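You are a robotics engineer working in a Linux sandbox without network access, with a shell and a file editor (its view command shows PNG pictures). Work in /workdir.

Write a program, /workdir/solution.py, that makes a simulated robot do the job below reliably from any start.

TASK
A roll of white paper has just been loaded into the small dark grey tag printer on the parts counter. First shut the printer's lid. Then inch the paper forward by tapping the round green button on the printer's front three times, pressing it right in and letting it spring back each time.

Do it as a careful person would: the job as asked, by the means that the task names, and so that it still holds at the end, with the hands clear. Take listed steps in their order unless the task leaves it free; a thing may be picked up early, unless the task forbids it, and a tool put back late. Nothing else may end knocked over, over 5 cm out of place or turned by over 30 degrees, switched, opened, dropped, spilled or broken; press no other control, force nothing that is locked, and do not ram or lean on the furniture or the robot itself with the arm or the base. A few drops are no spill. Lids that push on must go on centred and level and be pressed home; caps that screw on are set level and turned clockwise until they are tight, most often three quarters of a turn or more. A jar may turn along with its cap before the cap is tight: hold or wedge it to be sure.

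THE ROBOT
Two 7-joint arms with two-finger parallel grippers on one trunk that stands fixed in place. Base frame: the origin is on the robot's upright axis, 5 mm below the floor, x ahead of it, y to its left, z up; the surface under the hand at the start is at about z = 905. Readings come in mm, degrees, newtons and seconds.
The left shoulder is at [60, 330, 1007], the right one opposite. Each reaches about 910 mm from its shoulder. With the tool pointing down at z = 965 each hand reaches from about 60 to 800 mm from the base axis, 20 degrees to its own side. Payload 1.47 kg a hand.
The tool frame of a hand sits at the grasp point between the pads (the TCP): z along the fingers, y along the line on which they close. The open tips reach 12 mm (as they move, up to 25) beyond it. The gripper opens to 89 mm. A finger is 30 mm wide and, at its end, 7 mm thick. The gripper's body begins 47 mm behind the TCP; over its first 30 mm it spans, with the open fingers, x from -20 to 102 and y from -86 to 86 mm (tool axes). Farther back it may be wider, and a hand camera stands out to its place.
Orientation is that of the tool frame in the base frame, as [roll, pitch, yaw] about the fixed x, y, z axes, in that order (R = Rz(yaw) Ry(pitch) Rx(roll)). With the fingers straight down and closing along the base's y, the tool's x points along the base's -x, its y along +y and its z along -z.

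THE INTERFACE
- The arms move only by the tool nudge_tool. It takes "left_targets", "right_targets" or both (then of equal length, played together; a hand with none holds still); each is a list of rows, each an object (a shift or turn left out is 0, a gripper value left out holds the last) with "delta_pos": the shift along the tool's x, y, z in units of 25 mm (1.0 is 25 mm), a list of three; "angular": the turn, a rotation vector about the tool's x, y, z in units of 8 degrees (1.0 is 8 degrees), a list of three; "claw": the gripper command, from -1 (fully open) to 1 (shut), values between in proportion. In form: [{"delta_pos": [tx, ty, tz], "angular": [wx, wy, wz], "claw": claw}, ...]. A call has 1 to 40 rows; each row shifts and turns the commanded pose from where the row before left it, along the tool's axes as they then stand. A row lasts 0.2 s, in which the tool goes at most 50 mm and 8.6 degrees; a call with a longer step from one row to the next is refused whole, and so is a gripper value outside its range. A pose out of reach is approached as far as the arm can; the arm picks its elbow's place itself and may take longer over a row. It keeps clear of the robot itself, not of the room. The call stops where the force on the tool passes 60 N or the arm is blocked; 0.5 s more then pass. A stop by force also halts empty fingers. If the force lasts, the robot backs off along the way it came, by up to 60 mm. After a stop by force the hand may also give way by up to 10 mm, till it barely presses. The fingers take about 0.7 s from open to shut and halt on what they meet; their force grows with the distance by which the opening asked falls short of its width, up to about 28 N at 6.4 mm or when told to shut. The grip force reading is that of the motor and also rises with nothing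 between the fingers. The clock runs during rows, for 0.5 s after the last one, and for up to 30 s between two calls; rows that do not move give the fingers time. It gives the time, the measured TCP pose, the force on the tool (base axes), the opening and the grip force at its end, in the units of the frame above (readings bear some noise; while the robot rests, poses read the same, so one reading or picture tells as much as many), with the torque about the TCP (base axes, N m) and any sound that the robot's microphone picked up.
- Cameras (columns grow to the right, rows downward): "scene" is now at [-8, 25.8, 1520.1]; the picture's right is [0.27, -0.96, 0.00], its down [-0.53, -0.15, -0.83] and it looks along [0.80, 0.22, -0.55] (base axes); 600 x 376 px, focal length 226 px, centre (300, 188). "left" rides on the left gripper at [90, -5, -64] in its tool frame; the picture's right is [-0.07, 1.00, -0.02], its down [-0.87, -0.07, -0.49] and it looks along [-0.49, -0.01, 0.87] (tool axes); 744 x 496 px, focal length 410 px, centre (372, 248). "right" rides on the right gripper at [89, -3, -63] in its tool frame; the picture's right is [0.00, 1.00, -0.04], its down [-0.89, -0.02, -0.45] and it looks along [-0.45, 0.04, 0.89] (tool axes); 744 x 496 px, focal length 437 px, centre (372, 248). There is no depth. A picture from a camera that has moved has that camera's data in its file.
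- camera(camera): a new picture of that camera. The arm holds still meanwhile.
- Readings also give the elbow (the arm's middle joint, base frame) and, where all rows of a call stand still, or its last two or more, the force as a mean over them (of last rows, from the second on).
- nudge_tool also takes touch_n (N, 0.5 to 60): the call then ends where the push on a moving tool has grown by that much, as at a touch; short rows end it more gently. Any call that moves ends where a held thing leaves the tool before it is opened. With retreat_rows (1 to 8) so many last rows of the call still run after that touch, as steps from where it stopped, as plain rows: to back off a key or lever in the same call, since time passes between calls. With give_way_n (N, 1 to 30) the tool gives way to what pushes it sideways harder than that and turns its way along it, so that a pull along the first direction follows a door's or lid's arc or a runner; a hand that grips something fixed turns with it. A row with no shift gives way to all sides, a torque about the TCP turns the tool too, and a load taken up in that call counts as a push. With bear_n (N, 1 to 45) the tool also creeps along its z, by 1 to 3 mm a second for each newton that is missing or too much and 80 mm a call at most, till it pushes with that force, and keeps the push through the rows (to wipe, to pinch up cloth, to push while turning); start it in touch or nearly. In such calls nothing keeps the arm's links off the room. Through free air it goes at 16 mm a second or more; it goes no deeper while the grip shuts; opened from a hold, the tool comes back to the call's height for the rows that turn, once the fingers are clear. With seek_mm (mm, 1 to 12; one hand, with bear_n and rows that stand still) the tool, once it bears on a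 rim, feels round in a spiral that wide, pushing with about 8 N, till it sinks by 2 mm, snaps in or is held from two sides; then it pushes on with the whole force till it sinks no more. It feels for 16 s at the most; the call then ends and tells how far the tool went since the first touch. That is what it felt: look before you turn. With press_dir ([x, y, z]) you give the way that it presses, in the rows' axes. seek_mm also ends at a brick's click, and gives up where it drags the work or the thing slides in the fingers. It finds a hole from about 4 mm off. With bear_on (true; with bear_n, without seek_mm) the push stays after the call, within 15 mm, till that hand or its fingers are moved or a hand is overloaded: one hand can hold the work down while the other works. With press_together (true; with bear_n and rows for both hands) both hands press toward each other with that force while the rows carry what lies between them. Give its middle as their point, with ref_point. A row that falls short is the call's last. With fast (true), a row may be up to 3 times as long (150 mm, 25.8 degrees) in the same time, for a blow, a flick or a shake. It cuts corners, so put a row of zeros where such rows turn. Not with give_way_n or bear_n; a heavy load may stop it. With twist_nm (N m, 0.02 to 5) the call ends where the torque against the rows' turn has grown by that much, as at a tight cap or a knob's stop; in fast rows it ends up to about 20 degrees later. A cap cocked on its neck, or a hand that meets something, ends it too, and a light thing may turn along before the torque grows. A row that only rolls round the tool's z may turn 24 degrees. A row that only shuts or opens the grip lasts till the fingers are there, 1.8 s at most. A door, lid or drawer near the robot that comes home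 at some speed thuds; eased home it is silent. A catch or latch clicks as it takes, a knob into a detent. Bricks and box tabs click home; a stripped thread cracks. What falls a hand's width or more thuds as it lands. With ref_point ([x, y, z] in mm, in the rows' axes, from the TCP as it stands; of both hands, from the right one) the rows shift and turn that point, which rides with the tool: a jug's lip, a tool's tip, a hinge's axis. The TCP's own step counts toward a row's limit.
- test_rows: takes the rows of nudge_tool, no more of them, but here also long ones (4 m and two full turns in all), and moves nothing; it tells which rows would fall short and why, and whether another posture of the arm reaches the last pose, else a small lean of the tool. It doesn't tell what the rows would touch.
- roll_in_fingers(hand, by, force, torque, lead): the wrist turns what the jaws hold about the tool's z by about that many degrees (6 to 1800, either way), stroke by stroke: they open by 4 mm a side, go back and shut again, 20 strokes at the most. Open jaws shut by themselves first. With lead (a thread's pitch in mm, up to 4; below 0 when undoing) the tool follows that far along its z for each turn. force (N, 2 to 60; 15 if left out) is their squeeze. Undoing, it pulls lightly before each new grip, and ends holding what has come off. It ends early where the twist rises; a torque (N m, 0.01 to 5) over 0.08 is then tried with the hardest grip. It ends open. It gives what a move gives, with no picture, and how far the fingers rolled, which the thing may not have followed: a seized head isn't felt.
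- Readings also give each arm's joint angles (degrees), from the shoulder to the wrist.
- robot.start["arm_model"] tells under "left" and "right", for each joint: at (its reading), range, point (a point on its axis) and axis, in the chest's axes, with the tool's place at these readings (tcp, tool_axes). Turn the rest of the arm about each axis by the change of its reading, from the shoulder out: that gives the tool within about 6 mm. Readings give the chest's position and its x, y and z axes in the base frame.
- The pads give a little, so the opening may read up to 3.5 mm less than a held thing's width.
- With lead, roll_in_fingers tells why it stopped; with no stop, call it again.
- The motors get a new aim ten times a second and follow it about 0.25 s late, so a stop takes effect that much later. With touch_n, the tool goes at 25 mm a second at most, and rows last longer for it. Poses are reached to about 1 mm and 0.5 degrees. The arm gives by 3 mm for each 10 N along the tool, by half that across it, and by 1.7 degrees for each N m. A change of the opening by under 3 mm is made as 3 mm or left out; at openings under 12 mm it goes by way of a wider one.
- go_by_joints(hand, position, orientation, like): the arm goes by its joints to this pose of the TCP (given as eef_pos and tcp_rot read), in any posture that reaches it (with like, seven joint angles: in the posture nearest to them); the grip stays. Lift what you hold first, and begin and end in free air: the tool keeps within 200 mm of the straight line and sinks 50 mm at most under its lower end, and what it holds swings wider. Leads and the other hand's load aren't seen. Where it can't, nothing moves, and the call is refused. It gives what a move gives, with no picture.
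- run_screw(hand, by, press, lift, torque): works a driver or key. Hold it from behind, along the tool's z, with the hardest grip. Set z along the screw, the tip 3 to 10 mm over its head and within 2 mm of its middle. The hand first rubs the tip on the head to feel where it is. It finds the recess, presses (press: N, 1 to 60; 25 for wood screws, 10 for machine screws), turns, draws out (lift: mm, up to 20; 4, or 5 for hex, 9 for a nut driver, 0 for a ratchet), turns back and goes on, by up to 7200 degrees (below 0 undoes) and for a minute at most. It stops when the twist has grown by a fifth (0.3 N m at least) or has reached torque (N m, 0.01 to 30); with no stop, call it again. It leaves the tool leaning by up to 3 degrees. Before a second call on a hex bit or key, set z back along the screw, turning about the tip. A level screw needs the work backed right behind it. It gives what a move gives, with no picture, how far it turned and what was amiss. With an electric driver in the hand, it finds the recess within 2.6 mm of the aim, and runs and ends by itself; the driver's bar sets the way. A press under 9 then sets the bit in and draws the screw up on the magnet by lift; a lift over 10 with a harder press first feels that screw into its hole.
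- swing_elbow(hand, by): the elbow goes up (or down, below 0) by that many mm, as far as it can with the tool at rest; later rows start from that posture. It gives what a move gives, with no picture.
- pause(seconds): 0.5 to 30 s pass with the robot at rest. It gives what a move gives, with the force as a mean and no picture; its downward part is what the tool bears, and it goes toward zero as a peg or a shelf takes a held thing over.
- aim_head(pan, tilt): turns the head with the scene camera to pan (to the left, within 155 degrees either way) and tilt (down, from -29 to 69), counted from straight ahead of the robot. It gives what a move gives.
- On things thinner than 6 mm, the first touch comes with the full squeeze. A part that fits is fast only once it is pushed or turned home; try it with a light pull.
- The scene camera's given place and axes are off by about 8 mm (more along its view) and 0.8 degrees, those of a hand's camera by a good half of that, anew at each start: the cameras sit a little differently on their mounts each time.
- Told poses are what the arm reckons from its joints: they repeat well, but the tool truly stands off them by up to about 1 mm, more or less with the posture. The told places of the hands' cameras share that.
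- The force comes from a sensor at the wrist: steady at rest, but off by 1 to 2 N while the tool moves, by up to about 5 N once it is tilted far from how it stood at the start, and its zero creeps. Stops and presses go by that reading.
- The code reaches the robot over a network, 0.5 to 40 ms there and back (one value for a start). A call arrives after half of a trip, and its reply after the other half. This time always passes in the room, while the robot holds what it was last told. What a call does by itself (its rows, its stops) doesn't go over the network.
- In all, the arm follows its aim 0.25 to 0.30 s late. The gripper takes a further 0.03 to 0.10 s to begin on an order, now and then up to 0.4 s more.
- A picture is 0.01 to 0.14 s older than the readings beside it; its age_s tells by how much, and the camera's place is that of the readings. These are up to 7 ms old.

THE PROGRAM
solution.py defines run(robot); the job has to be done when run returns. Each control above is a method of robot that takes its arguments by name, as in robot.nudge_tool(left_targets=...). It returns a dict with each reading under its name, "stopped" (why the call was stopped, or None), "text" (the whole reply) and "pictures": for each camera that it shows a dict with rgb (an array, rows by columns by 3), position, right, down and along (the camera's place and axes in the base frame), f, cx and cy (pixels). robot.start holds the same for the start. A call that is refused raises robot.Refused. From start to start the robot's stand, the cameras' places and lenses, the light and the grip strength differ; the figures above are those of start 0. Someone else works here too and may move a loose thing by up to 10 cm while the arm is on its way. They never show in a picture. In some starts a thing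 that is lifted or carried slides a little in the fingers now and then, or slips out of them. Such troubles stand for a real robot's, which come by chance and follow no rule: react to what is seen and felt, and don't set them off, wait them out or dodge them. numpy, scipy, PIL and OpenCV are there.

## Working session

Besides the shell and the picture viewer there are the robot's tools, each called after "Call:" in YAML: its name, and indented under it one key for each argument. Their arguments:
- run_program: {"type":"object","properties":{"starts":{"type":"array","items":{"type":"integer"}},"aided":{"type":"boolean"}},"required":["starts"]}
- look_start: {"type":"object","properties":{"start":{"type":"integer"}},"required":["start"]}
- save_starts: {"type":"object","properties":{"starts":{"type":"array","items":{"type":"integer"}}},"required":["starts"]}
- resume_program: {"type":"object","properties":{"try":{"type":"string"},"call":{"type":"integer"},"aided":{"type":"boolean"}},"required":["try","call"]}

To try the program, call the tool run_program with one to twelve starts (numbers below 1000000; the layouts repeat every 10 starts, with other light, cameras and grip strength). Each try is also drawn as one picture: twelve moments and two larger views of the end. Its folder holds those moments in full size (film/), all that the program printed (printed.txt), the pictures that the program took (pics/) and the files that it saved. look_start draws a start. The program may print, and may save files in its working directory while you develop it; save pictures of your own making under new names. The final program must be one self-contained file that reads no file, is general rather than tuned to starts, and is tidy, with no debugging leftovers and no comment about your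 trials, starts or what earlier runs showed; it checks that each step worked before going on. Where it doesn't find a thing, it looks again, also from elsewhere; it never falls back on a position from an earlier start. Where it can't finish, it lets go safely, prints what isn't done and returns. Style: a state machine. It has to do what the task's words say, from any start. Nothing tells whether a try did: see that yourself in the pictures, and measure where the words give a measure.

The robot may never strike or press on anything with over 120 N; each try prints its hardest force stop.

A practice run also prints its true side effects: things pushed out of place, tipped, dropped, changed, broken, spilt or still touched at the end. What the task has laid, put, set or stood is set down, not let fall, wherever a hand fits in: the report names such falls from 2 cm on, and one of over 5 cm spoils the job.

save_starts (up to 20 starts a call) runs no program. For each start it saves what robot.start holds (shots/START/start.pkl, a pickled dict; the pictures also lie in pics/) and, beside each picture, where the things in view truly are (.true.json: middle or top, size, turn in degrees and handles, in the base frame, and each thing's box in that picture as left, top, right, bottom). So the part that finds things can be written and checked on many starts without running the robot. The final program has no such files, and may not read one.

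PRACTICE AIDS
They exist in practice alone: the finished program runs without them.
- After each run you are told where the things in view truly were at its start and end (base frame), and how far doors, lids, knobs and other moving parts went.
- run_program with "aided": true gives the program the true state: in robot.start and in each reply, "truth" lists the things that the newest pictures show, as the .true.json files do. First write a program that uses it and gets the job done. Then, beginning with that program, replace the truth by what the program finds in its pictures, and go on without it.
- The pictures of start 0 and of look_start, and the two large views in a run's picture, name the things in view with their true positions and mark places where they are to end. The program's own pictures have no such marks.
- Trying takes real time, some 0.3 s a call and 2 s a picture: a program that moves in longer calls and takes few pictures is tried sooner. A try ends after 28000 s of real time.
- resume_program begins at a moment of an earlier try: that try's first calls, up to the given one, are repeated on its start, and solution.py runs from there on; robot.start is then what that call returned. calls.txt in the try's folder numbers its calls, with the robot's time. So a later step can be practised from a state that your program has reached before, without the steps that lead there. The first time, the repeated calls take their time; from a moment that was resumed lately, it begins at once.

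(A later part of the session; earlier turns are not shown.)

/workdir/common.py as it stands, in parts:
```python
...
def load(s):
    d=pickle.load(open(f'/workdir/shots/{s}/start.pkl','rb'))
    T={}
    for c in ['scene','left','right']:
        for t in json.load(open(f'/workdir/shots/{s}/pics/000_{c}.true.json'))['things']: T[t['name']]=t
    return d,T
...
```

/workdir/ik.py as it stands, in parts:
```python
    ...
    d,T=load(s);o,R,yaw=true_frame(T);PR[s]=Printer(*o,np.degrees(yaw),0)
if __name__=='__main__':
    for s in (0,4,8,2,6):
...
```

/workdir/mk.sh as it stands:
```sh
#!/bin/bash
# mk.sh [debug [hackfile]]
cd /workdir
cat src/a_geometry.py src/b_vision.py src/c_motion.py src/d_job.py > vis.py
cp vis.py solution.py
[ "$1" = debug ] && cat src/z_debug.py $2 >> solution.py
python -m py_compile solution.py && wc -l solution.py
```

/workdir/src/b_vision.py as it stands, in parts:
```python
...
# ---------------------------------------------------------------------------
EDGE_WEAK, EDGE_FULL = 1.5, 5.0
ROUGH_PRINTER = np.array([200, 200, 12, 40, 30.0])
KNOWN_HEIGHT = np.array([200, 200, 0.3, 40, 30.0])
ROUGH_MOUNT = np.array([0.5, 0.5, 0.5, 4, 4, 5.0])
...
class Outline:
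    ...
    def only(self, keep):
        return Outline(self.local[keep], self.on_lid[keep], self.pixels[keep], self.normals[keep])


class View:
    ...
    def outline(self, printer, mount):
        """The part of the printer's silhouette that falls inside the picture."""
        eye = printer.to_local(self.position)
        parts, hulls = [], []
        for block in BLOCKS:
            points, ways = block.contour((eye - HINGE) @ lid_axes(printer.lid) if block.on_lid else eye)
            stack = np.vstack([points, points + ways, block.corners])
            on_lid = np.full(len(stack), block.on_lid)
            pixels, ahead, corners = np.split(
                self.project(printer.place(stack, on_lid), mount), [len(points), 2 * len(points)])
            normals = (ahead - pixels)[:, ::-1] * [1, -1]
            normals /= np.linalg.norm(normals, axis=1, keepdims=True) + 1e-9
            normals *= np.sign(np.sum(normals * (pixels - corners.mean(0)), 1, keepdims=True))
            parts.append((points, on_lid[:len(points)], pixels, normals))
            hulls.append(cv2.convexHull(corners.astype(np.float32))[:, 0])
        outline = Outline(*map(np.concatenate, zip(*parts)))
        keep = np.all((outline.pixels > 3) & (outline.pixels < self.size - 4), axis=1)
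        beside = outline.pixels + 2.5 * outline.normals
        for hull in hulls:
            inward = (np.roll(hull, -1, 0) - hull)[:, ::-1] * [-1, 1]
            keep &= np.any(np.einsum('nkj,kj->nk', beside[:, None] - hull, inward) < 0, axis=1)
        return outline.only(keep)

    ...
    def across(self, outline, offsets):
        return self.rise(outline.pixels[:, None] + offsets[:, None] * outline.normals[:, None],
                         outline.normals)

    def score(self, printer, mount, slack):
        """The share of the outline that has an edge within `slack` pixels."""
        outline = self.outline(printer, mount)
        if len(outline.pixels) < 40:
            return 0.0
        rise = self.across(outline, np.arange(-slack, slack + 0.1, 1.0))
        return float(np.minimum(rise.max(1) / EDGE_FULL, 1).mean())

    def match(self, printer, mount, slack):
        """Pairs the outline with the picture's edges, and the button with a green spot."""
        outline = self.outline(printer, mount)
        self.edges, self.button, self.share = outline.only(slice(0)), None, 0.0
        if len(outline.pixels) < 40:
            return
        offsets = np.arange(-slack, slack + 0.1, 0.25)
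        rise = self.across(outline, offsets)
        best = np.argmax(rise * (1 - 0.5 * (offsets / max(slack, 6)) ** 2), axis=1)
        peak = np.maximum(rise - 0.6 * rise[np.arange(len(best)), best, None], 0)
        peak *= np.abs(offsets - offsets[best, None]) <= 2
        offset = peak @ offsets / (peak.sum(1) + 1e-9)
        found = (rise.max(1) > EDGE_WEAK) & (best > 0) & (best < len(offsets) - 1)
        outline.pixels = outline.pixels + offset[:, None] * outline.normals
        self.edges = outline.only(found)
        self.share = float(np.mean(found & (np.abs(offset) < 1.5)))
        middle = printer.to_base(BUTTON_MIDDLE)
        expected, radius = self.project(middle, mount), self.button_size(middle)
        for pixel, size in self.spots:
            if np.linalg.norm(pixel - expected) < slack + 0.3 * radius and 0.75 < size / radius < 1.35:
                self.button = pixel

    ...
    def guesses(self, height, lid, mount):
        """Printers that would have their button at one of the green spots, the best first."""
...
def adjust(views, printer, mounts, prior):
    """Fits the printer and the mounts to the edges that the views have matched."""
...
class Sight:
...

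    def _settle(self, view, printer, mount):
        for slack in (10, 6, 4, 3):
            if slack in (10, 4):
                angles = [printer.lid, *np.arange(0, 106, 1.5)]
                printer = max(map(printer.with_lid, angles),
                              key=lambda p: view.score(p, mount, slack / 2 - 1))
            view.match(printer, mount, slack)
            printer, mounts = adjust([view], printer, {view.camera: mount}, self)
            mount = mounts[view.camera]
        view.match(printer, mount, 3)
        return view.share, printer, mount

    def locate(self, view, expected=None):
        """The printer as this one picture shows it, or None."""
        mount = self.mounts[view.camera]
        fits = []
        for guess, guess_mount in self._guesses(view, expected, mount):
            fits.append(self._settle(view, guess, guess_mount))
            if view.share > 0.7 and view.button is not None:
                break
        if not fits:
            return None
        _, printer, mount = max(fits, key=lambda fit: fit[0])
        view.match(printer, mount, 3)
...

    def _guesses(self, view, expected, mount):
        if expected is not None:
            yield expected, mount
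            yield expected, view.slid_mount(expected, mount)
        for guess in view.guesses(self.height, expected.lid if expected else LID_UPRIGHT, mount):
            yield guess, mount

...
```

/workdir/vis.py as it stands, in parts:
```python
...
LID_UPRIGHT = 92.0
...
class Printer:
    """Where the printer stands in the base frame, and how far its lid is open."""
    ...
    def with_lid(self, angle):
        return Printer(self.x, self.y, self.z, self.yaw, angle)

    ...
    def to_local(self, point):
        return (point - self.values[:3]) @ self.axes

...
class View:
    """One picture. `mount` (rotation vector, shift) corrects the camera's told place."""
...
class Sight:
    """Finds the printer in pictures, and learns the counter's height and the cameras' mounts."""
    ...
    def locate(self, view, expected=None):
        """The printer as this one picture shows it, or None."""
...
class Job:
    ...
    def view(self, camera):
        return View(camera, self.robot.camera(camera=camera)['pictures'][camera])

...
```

View /workdir/mine/ends2.png

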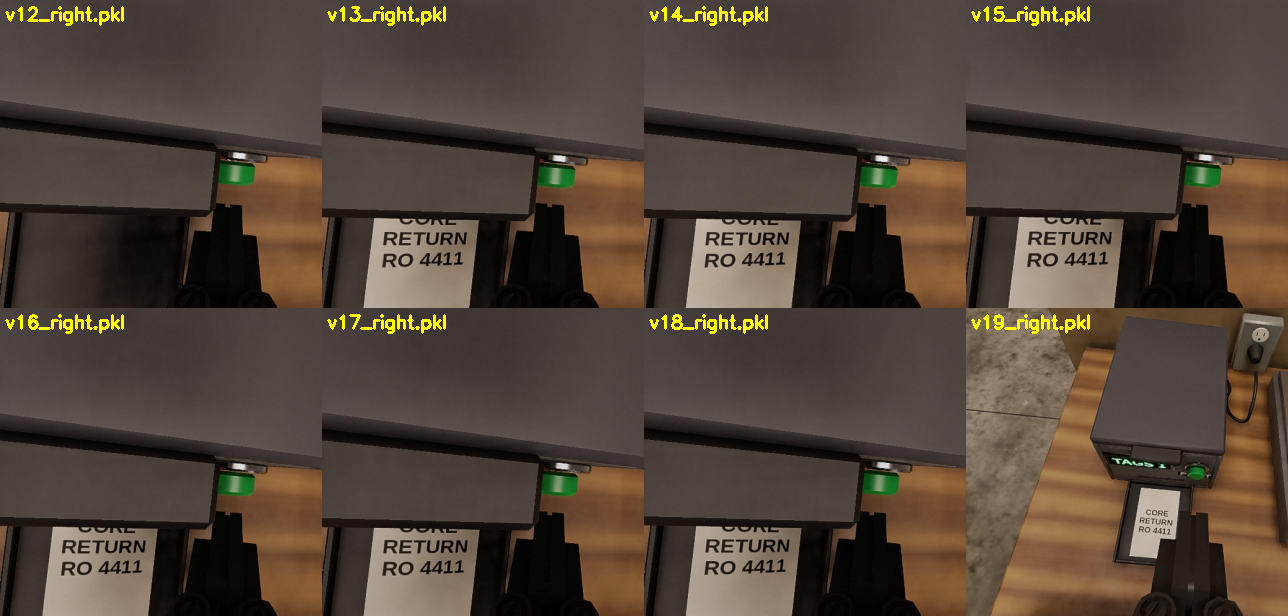

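```bash
cd /workdir && ./mk.sh debug && cat > show.py <<'EOF'
import sys,pickle,glob,numpy as np,cv2,vis
def overlay(f,prior_err=(10,8,-4,-1,0)):
    d=pickle.load(open(f,'rb'));cam=f.split('_')[-1][:-4]
    v=vis.View(cam,d['pic']);p=vis.Sight().locate(v,vis.Printer(*(d['true']+prior_err)) if d['true'] is not None else None)
    im=d['pic']['rgb'][...,::-1].copy()
    if v.edges is not None:
        for q,l in zip(v.edges.pixels,v.edges.on_lid): cv2.circle(im,tuple(int(round(x)) for x in q),2,(0,0,255) if l else (0,255,0),-1)
    cv2.putText(im,f"{f[5:]} {v.share:.2f} {p and round(p.lid)}",(5,20),0,0.6,(0,255,255),2)
    return cv2.resize(im,(620,413))
if __name__=='__main__':
    ims=[overlay(f) for f in sys.argv[2:]]
    if len(ims)%2: ims.append(0*ims[0])
    cv2.imwrite('mine/'+sys.argv[1],np.vstack([np.hstack(ims[i:i+2]) for i in range(0,len(ims),2)]))
EOF
python show.py s20.png runs/016_start20/v0{2,3,4,6,7,8}_*.pkl
```

```text
902 solution.py
```

View /workdir/mine/s20.png

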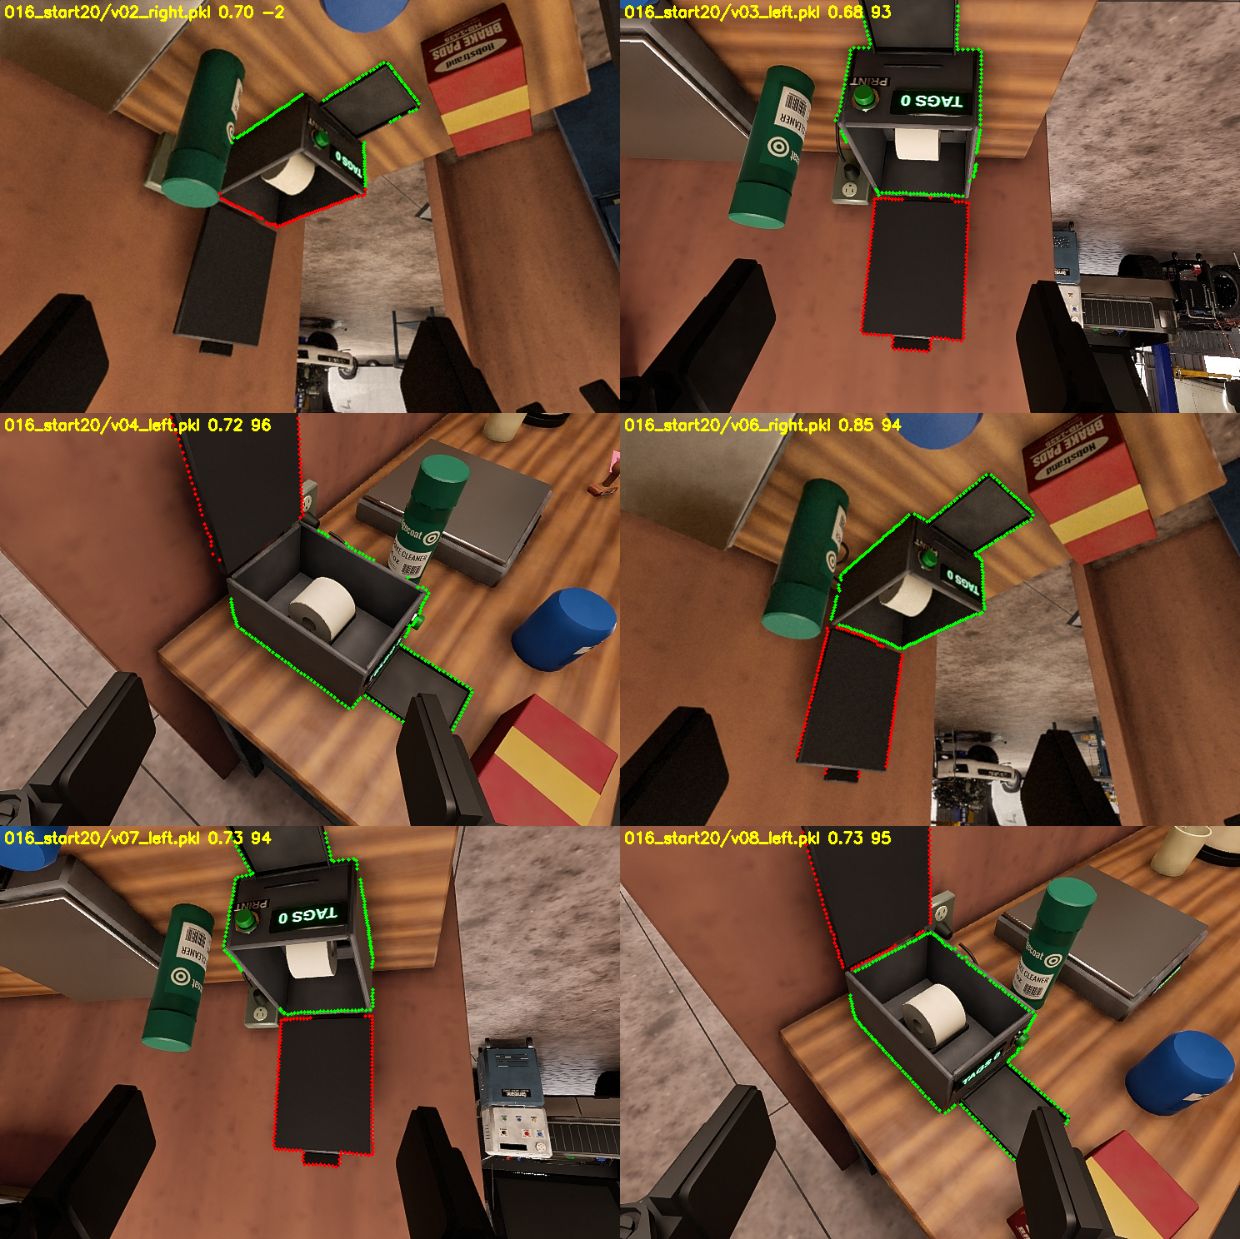

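```bash
cd /workdir && cat > t5.py <<'EOF'
import sys,pickle,glob,numpy as np,vis,time
from multiprocessing import Pool
np.set_printoptions(precision=0,suppress=True,linewidth=200)
MODE=sys.argv[1]
def one(f):
    import cv2; cv2.setNumThreads(1)
    d=pickle.load(open(f,'rb'));cam=f.split('_')[-1][:-4]
    if d['true'] is None: return []
    tr=d['true']; P=vis.Printer(*tr)
    if np.linalg.norm(P.to_local(np.array(d['pic']['position']))-[0,0,100])<200: return []
    rng=np.random.default_rng(sum(map(ord,f)));out=[]
    for lid in ((tr[4],0. if tr[4]>20 else 92.) if MODE=='near' else (tr[4],)):
        e=rng.normal(size=5)*[10,8,4,1,0]
        if MODE=='far':
            a=rng.uniform(0,6.28);r=rng.uniform(25,100);e=np.array([r*np.cos(a),r*np.sin(a),0,rng.normal()*8,0])
        v=vis.View(cam,d['pic']);t=time.process_time()
        p=vis.Sight().locate(v,vis.Printer(*(tr+e)).with_lid(lid))
        out.append((f,lid,tr[4],v.share,v.button is not None,None if p is None else p.values-tr,time.process_time()-t))
    return out
fs=sorted(f for g in sys.argv[2:] for f in glob.glob(f'runs/{g}/v*.pkl'))
with Pool(2) as pool: R=sum(pool.map(one,fs),[])
bad=[r for r in R if r[5] is not None and (abs(r[5][4])>8 or np.linalg.norm(r[5][:2])>30 or abs(r[5][3])>4)]
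no=[r for r in R if r[5] is None]
print(len(R),'bad',len(bad),'none',len(no),'t',np.mean([r[6] for r in R]))
for r in (bad+no)[:24]: print(r[0][5:-4],'prior',r[1],'true',r[2],round(r[3],2),r[4],r[5])
EOF
export OMP_NUM_THREADS=1 OPENBLAS_NUM_THREADS=1; time python t5.py near '01[5-7]_*' '011_start26'
```

```text
312 bad 13 none 4 t 0.25323981686217945
015_start12/v17_right prior -0.0 true -0.0 0.7 False [ 3.  7.  9. -0. 36.]
015_start12/v19_right prior -0.0 true -0.0 0.66 False [ 1.  8.  9.  0. 34.]
015_start12/v19_right prior 92.0 true -0.0 0.66 False [ 1.  8.  9.  0. 33.]
015_start7/v01_scene prior 95.0 true 95.0 0.84 True [  44.  -14.    4.    0. -102.]
015_start7/v01_scene prior 0.0 true 95.0 0.84 True [  44.  -14.    4.    0. -102.]
015_start7/v09_scene prior -0.0 true -0.0 0.81 True [-0. -8. 13. -0. 31.]
015_start7/v09_scene prior 92.0 true -0.0 0.81 True [-0. -8. 13. -0. 31.]
016_start20/v02_right prior 95.0 true 95.0 0.7 False [  9.  14. -16.  -1. -97.]
016_start20/v11_right prior 37.4 true 37.4 0.75 True [ 10.   6.  -7.  -0. -40.]
016_start20/v12_right prior 37.4 true 37.4 0.75 True [ 10.   6.  -7.  -0. -40.]
016_start21/v07_right prior 0.0 true 38.2 0.72 True [ 23.  10.  -6.   1. -42.]
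016_start23/v10_right prior -0.0 true -0.0 0.75 True [ 1.  4. -9.  0. 13.]
017_start25/v10_right prior -0.0 true -0.0 0.74 True [-1.  4. -9.  0. 15.]
011_start26/v20_scene prior -0.0 true -0.0 0.26 False None
011_start26/v20_scene prior 92.0 true -0.0 0.28 False None
011_start26/v36_scene prior -0.0 true -0.0 0.26 False None
011_start26/v36_scene prior 92.0 true -0.0 0.22 False None
real	0m42.087s
user	1m21.649s
sys	0m0.537s
```

```bash
cd /workdir && cp src/b_vision.py src/b_vision.bak && python - <<'EOF'
p='src/b_vision.py'; s=open(p).read()
s=s.replace("EDGE_WEAK, EDGE_FULL = 1.5, 5.0\n","EDGE_WEAK, EDGE_FULL = 1.5, 5.0\nSHARE_BY_CHANCE = 0.4\n")
old=s[s.index("    def score("):s.index("    def match(")]
new='''    def score(self, printer, mount, slack):
        """How many more points of the outline have an edge within `slack` pixels than by chance."""
        outline = self.outline(printer, mount)
        if len(outline.pixels) < 40:
            return -np.inf
        rise = self.across(outline, np.arange(-slack, slack + 0.1, 1.0))
        return float(np.sum(np.minimum(rise.max(1) / EDGE_FULL, 1) - SHARE_BY_CHANCE))

'''
s=s.replace(old,new)
old=s[s.index("    def _settle("):s.index("    def _guesses(")]
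new='''    def _settle(self, view, printer, mount):
        for slack in (10, 6, 4, 3):
            if slack == 4:
                printer = printer.with_lid(view.best_lid(printer, mount, 1, [printer.lid, *LID_ANGLES]))
            view.match(printer, mount, slack)
            printer, mounts = adjust([view], printer, {view.camera: mount}, self)
            mount = mounts[view.camera]
        return view.score(printer, mount, 1), printer, mount

    def locate(self, view, expected=None):
        """The printer as this one picture shows it, or None."""
        fits = []
        for guess, guess_mount in self._guesses(view, expected, self.mounts[view.camera]):
            for angles in np.array_split(LID_ANGLES, 3):
                lid = view.best_lid(guess, guess_mount, 4, angles)
                fits.append(self._settle(view, guess.with_lid(lid), guess_mount))
            _, printer, mount = max(fits, key=lambda fit: fit[0])
            view.match(printer, mount, 3)
            if view.share > 0.7 and view.button is not None:
                break
        return printer if view.share > (0.52 if view.button is None else 0.45) else None

'''
s=s.replace(old,new)
s=s.replace('''    def match(self''','''    def best_lid(self, printer, mount, slack, angles):
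        return max(angles, key=lambda angle: self.score(printer.with_lid(angle), mount, slack))

    def match(self''')
s=s.replace("SHARE_BY_CHANCE = 0.4\n","SHARE_BY_CHANCE = 0.4\nLID_ANGLES = np.arange(0, 106, 1.5)\n")
open(p,'w').write(s)
EOF
./mk.sh debug; export OMP_NUM_THREADS=1 OPENBLAS_NUM_THREADS=1; time python t5.py near '01[5-7]_*' '011_start26'
```

```text
903 solution.py
312 bad 24 none 4 t 0.5819784704166663
011_start26/v10_scene prior -0.0 true -0.0 0.73 True [ 2.  3.  2. -1. 27.]
011_start26/v10_scene prior 92.0 true -0.0 0.73 True [ 4.  3.  2. -0. 27.]
011_start26/v14_right prior -0.0 true -0.0 0.75 True [-6.  2.  2. -0. 22.]
011_start26/v14_right prior 92.0 true -0.0 0.79 True [-4.  4.  2. -0. 22.]
011_start26/v15_scene prior -0.0 true -0.0 0.62 True [-7.  0.  6. -1. 26.]
011_start26/v15_scene prior 92.0 true -0.0 0.61 True [-8. -0.  6. -1. 26.]
011_start26/v30_right prior -0.0 true -0.0 0.75 True [-6.  2.  2. -0. 22.]
011_start26/v31_scene prior -0.0 true -0.0 0.64 True [-21.  -5.  12.  -1.  25.]
011_start26/v31_scene prior 92.0 true -0.0 0.64 True [-21.  -5.  12.  -1.  25.]
015_start12/v19_right prior -0.0 true -0.0 0.64 False [ 1.  8.  9.  0. 30.]
015_start7/v01_scene prior 95.0 true 95.0 0.85 True [  44.  -14.    4.    0. -102.]
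015_start7/v01_scene prior 0.0 true 95.0 0.84 True [  44.  -13.    4.    0. -102.]
015_start7/v09_scene prior -0.0 true -0.0 0.75 True [-12. -11.  12.  -0.  31.]
015_start7/v18_right prior 92.0 true -0.0 0.73 True [ 5. -4. -3.  0. 72.]
016_start20/v01_scene prior 95.0 true 95.0 0.82 True [ 75.  15.  -8.  -0. -99.]
016_start20/v01_scene prior 0.0 true 95.0 0.81 True [ 75.  15.  -8.  -0. -99.]
016_start20/v05_scene prior 95.0 true 95.0 0.84 True [ 74.  15.  -8.  -0. -99.]
016_start20/v05_scene prior 0.0 true 95.0 0.85 True [ 75.  15.  -8.  -0. -99.]
016_start21/v01_scene prior 88.5 true 88.5 0.81 True [ 57.  18.  -1.   0. -91.]
016_start21/v01_scene prior 0.0 true 88.5 0.81 True [ 57.  18.  -1.   0. -91.]
016_start23/v01_scene prior 88.9 true 88.9 0.81 True [ 60.   9.  -7.  -0. -92.]
016_start23/v01_scene prior 0.0 true 88.9 0.81 True [ 60.   9.  -7.  -0. -92.]
017_start25/v01_scene prior 89.0 true 89.0 0.92 True [ 42.   9.  -1.   1. -94.]
017_start25/v01_scene prior 0.0 true 89.0 0.92 True [ 42.   9.  -1.   1. -94.]
real	1m36.212s
user	3m4.227s
sys	0m0.605s
```

```bash
cd /workdir && python show.py s21.png runs/016_start20/v01_scene.pkl runs/017_start25/v01_scene.pkl runs/011_start26/v14_right.pkl runs/015_start12/v19_right.pkl runs/015_start7/v18_right.pkl runs/016_start20/v11_right.pkl
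```

```text
(no output)
```

View /workdir/mine/s21.png

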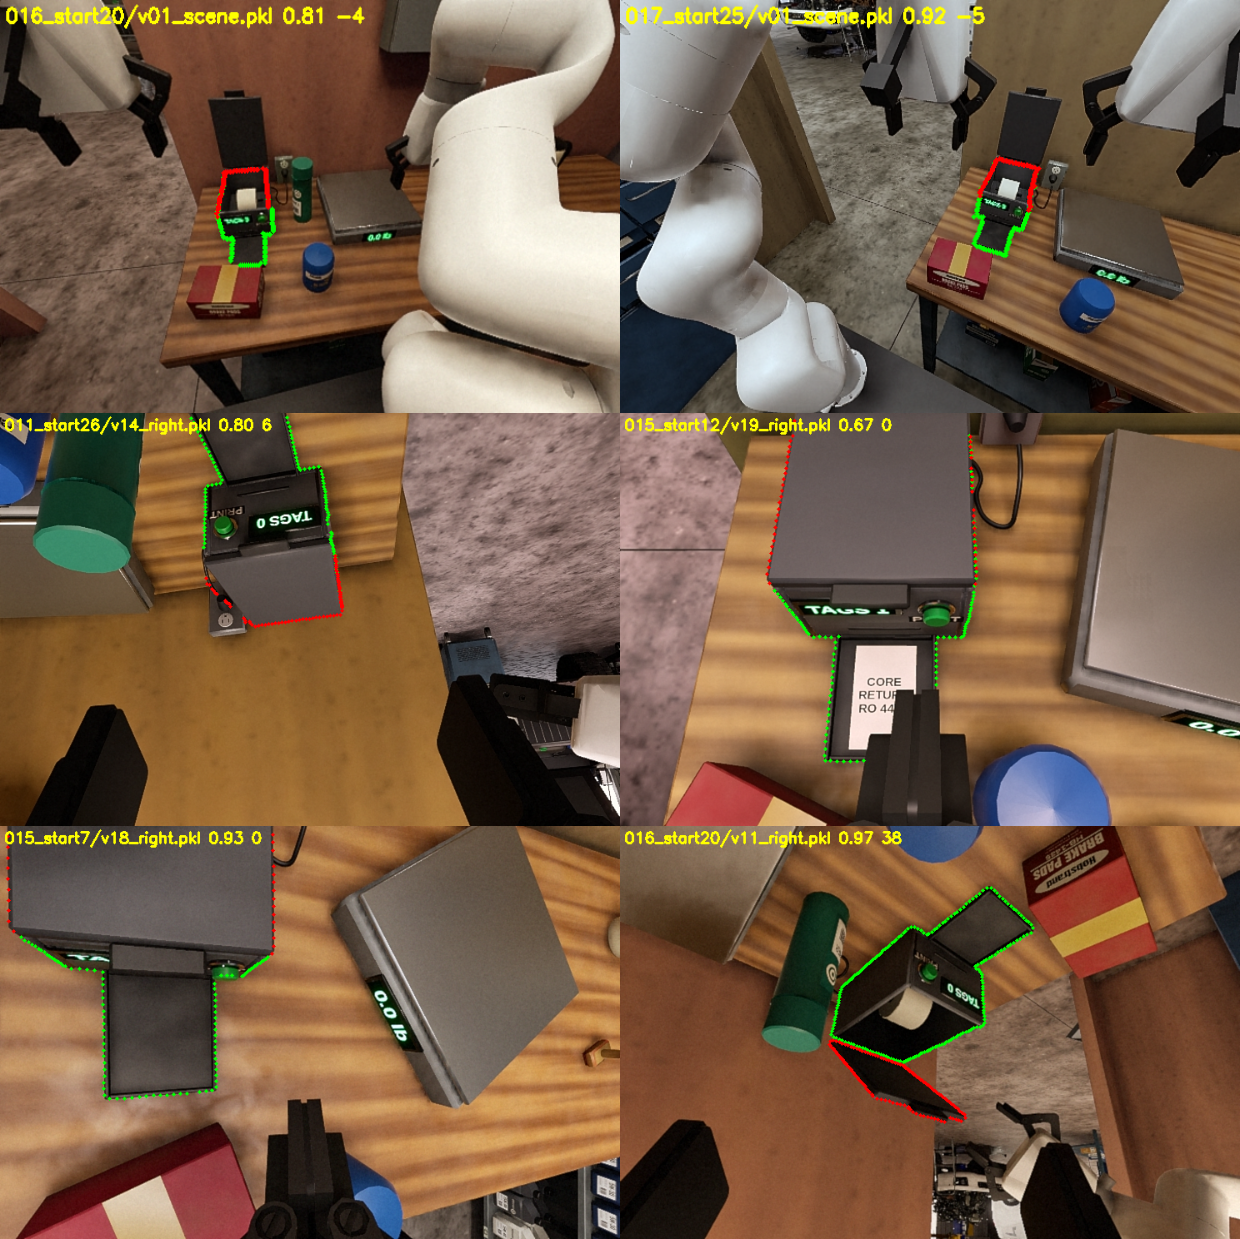

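```bash
cd /workdir && python - <<'EOF'
p='src/b_vision.py'; s=open(p).read()
old=s[s.index("        beside = outline.pixels + 2.5"):s.index("        return outline.only(keep)")]
new='''        for hull, margin in itertools.product(hulls, (0.05, 2.5)):
            beside = outline.pixels + margin * outline.normals
            inward = (np.roll(hull, -1, 0) - hull)[:, ::-1] * [-1, 1]
            keep &= np.any(np.einsum('nkj,kj->nk', beside[:, None] - hull, inward) < 0, axis=1)
'''
s=s.replace(old,new)
old=s[s.index("    def _settle("):s.index("    def _guesses(")]
new='''    def _settle(self, view, printer, mount, angles):
        for slack in (10, 6, 4, 3):
            if slack in (10, 4):
                printer = max(map(printer.with_lid, angles), key=lambda p: view.score(p, mount, slack / 2 - 1))
            view.match(printer, mount, slack)
            printer, mounts = adjust([view], printer, {view.camera: mount}, self)
            mount = mounts[view.camera]
        return printer, mount

    def locate(self, view, expected=None):
        """The printer as this one picture shows it, or None."""
        likely_lid = expected.lid if expected else LID_UPRIGHT
        fits = []
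        for guess in self._guesses(view, expected, likely_lid):
            fits += [self._settle(view, *guess, angles) for angles in LID_RANGES]
            printer, mount = max(fits, key=lambda fit: view.score(*fit, 1)
                                 - min(abs(fit[0].lid - likely_lid), 12))
            view.match(printer, mount, 3)
            if view.share > 0.7 and view.button is not None:
                break
        return printer if view.share > (0.52 if view.button is None else 0.45) else None

'''
s=s.replace(old,new)
old=s[s.index("    def best_lid("):s.index("    def match(")]
s=s.replace(old,'')
s=s.replace("LID_ANGLES = np.arange(0, 106, 1.5)\n","LID_RANGES = [np.arange(low, high, 1.5) for low, high in ((0, 12), (12, 65), (65, 106))]\n")
s=s.replace('''    def _guesses(self, view, expected, mount):
''','''    def _guesses(self, view, expected, lid):
        mount = self.mounts[view.camera]
''')
s=s.replace("view.guesses(self.height, expected.lid if expected else LID_UPRIGHT, mount)","view.guesses(self.height, lid, mount)")
open(p,'w').write(s)
EOF
./mk.sh debug; export OMP_NUM_THREADS=1 OPENBLAS_NUM_THREADS=1; time python t5.py near '01[5-7]_*' '011_start26'
```

```text
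901 solution.py
312 bad 9 none 4 t 0.4591270058012822
011_start26/v11_right prior -0.0 true -0.0 0.75 True [-5.  1.  1. -0. 22.]
011_start26/v14_right prior -0.0 true -0.0 0.75 True [-5.  2.  1. -0. 22.]
011_start26/v15_scene prior 92.0 true -0.0 0.6 True [-9. -0.  6. -1. 26.]
011_start26/v27_right prior -0.0 true -0.0 0.76 True [-6.  1.  1. -0. 22.]
011_start26/v27_right prior 92.0 true -0.0 0.76 True [-6.  1.  1. -0. 22.]
011_start26/v31_scene prior 92.0 true -0.0 0.64 True [-21.  -5.  12.  -1.  25.]
015_start7/v01_scene prior 0.0 true 95.0 0.84 True [  32.  -11.    6.   -0. -142.]
015_start7/v09_scene prior 92.0 true -0.0 0.79 True [  0. -11.  13.   0.  17.]
015_start7/v18_right prior 92.0 true -0.0 0.73 True [ 5. -4. -3.  0. 36.]
011_start26/v20_scene prior -0.0 true -0.0 0.27 False None
011_start26/v20_scene prior 92.0 true -0.0 0.28 False None
011_start26/v36_scene prior -0.0 true -0.0 0.22 False None
011_start26/v36_scene prior 92.0 true -0.0 0.26 False None
real	1m15.860s
user	2m26.084s
sys	0m0.650s
```

```bash
cd /workdir && cat > t6.py <<'EOF'
import pickle,numpy as np,vis,sys
np.set_printoptions(precision=1,suppress=True,linewidth=200)
for f in sys.argv[1:]:
    d=pickle.load(open(f,'rb'));cam=f.split('_')[-1][:-4]
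    v=vis.View(cam,d['pic']);S=vis.Sight();P=vis.Printer(*d['true'])
    print(f,'cam',P.to_local(v.position))
    for a in vis.LID_RANGES:
        p,m=S._settle(v,P,np.zeros(6),a);v.match(p,m,3)
        print('  ',p.values-d['true'],round(v.score(p,m,1)),round(v.share,2),len(v.outline(p,m).pixels))
EOF
python t6.py runs/011_start26/v11_right.pkl runs/011_start26/v27_right.pkl runs/015_start7/v01_scene.pkl runs/016_start20/v01_scene.pkl runs/016_start20/v02_right.pkl runs/016_start22/v07_right.pkl
```

```text
runs/011_start26/v11_right.pkl cam [-405.8   88.7  381. ]
   [-1.9 -0.5  0.7 -0.   6.4] 74 0.77 188
   [-4.9  1.4  1.4 -0.1 22. ] 93 0.75 242
   [-2.4 -1.1  0.5 -0.1 69.5] -10 0.34 303
runs/011_start26/v27_right.pkl cam [-405.6   89.1  383.3]
   [-2.4 -0.5  0.2 -0.   6.6] 76 0.77 188
   [-5.7  1.5  0.9 -0.1 22.3] 94 0.76 244
   [-2.9 -1.   0.  -0.1 71. ] -8 0.34 303
runs/015_start7/v01_scene.pkl cam [-598.4   35.6  634.5]
   [  31.7   -9.8    6.5   -0.5 -146.2] 108 0.85 200
   [ 19.8   1.1   5.7   0.  -18.4] 101 0.67 274
   [  2.8 -10.5   6.6  -0.5   5.6] 107 0.68 276
runs/016_start20/v01_scene.pkl cam [-550.6  -89.3  601.8]
   [ 75.8  11.1 -11.4   0.5 -97.1] 101 0.82 199
   [ 32.7   2.1  -3.8  -1.3 -11.6] 108 0.71 274
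   [13.6  7.5 -4.1 -1.3  0.8] 125 0.8 275
runs/016_start20/v02_right.pkl cam [-260.9 -335.7  401.8]
   [  9.   14.3 -15.5  -0.9 -96.9] 89 0.7 199
   [  1.7  -1.6  -1.   -0.2 -64.1] 62 0.62 287
   [-4.1 -2.3  2.7 -0.6  0.3] 152 0.69 326
runs/016_start22/v07_right.pkl cam [-386.   135.5  399. ]
   [  0.7   0.8   5.9  -0.2 -83.7] 55 0.61 219
   [ -0.1   5.4   3.2   0.1 -16.4] 111 0.65 327
   [-1.4  0.5  6.1 -0.3 -1.1] 131 0.73 327
```

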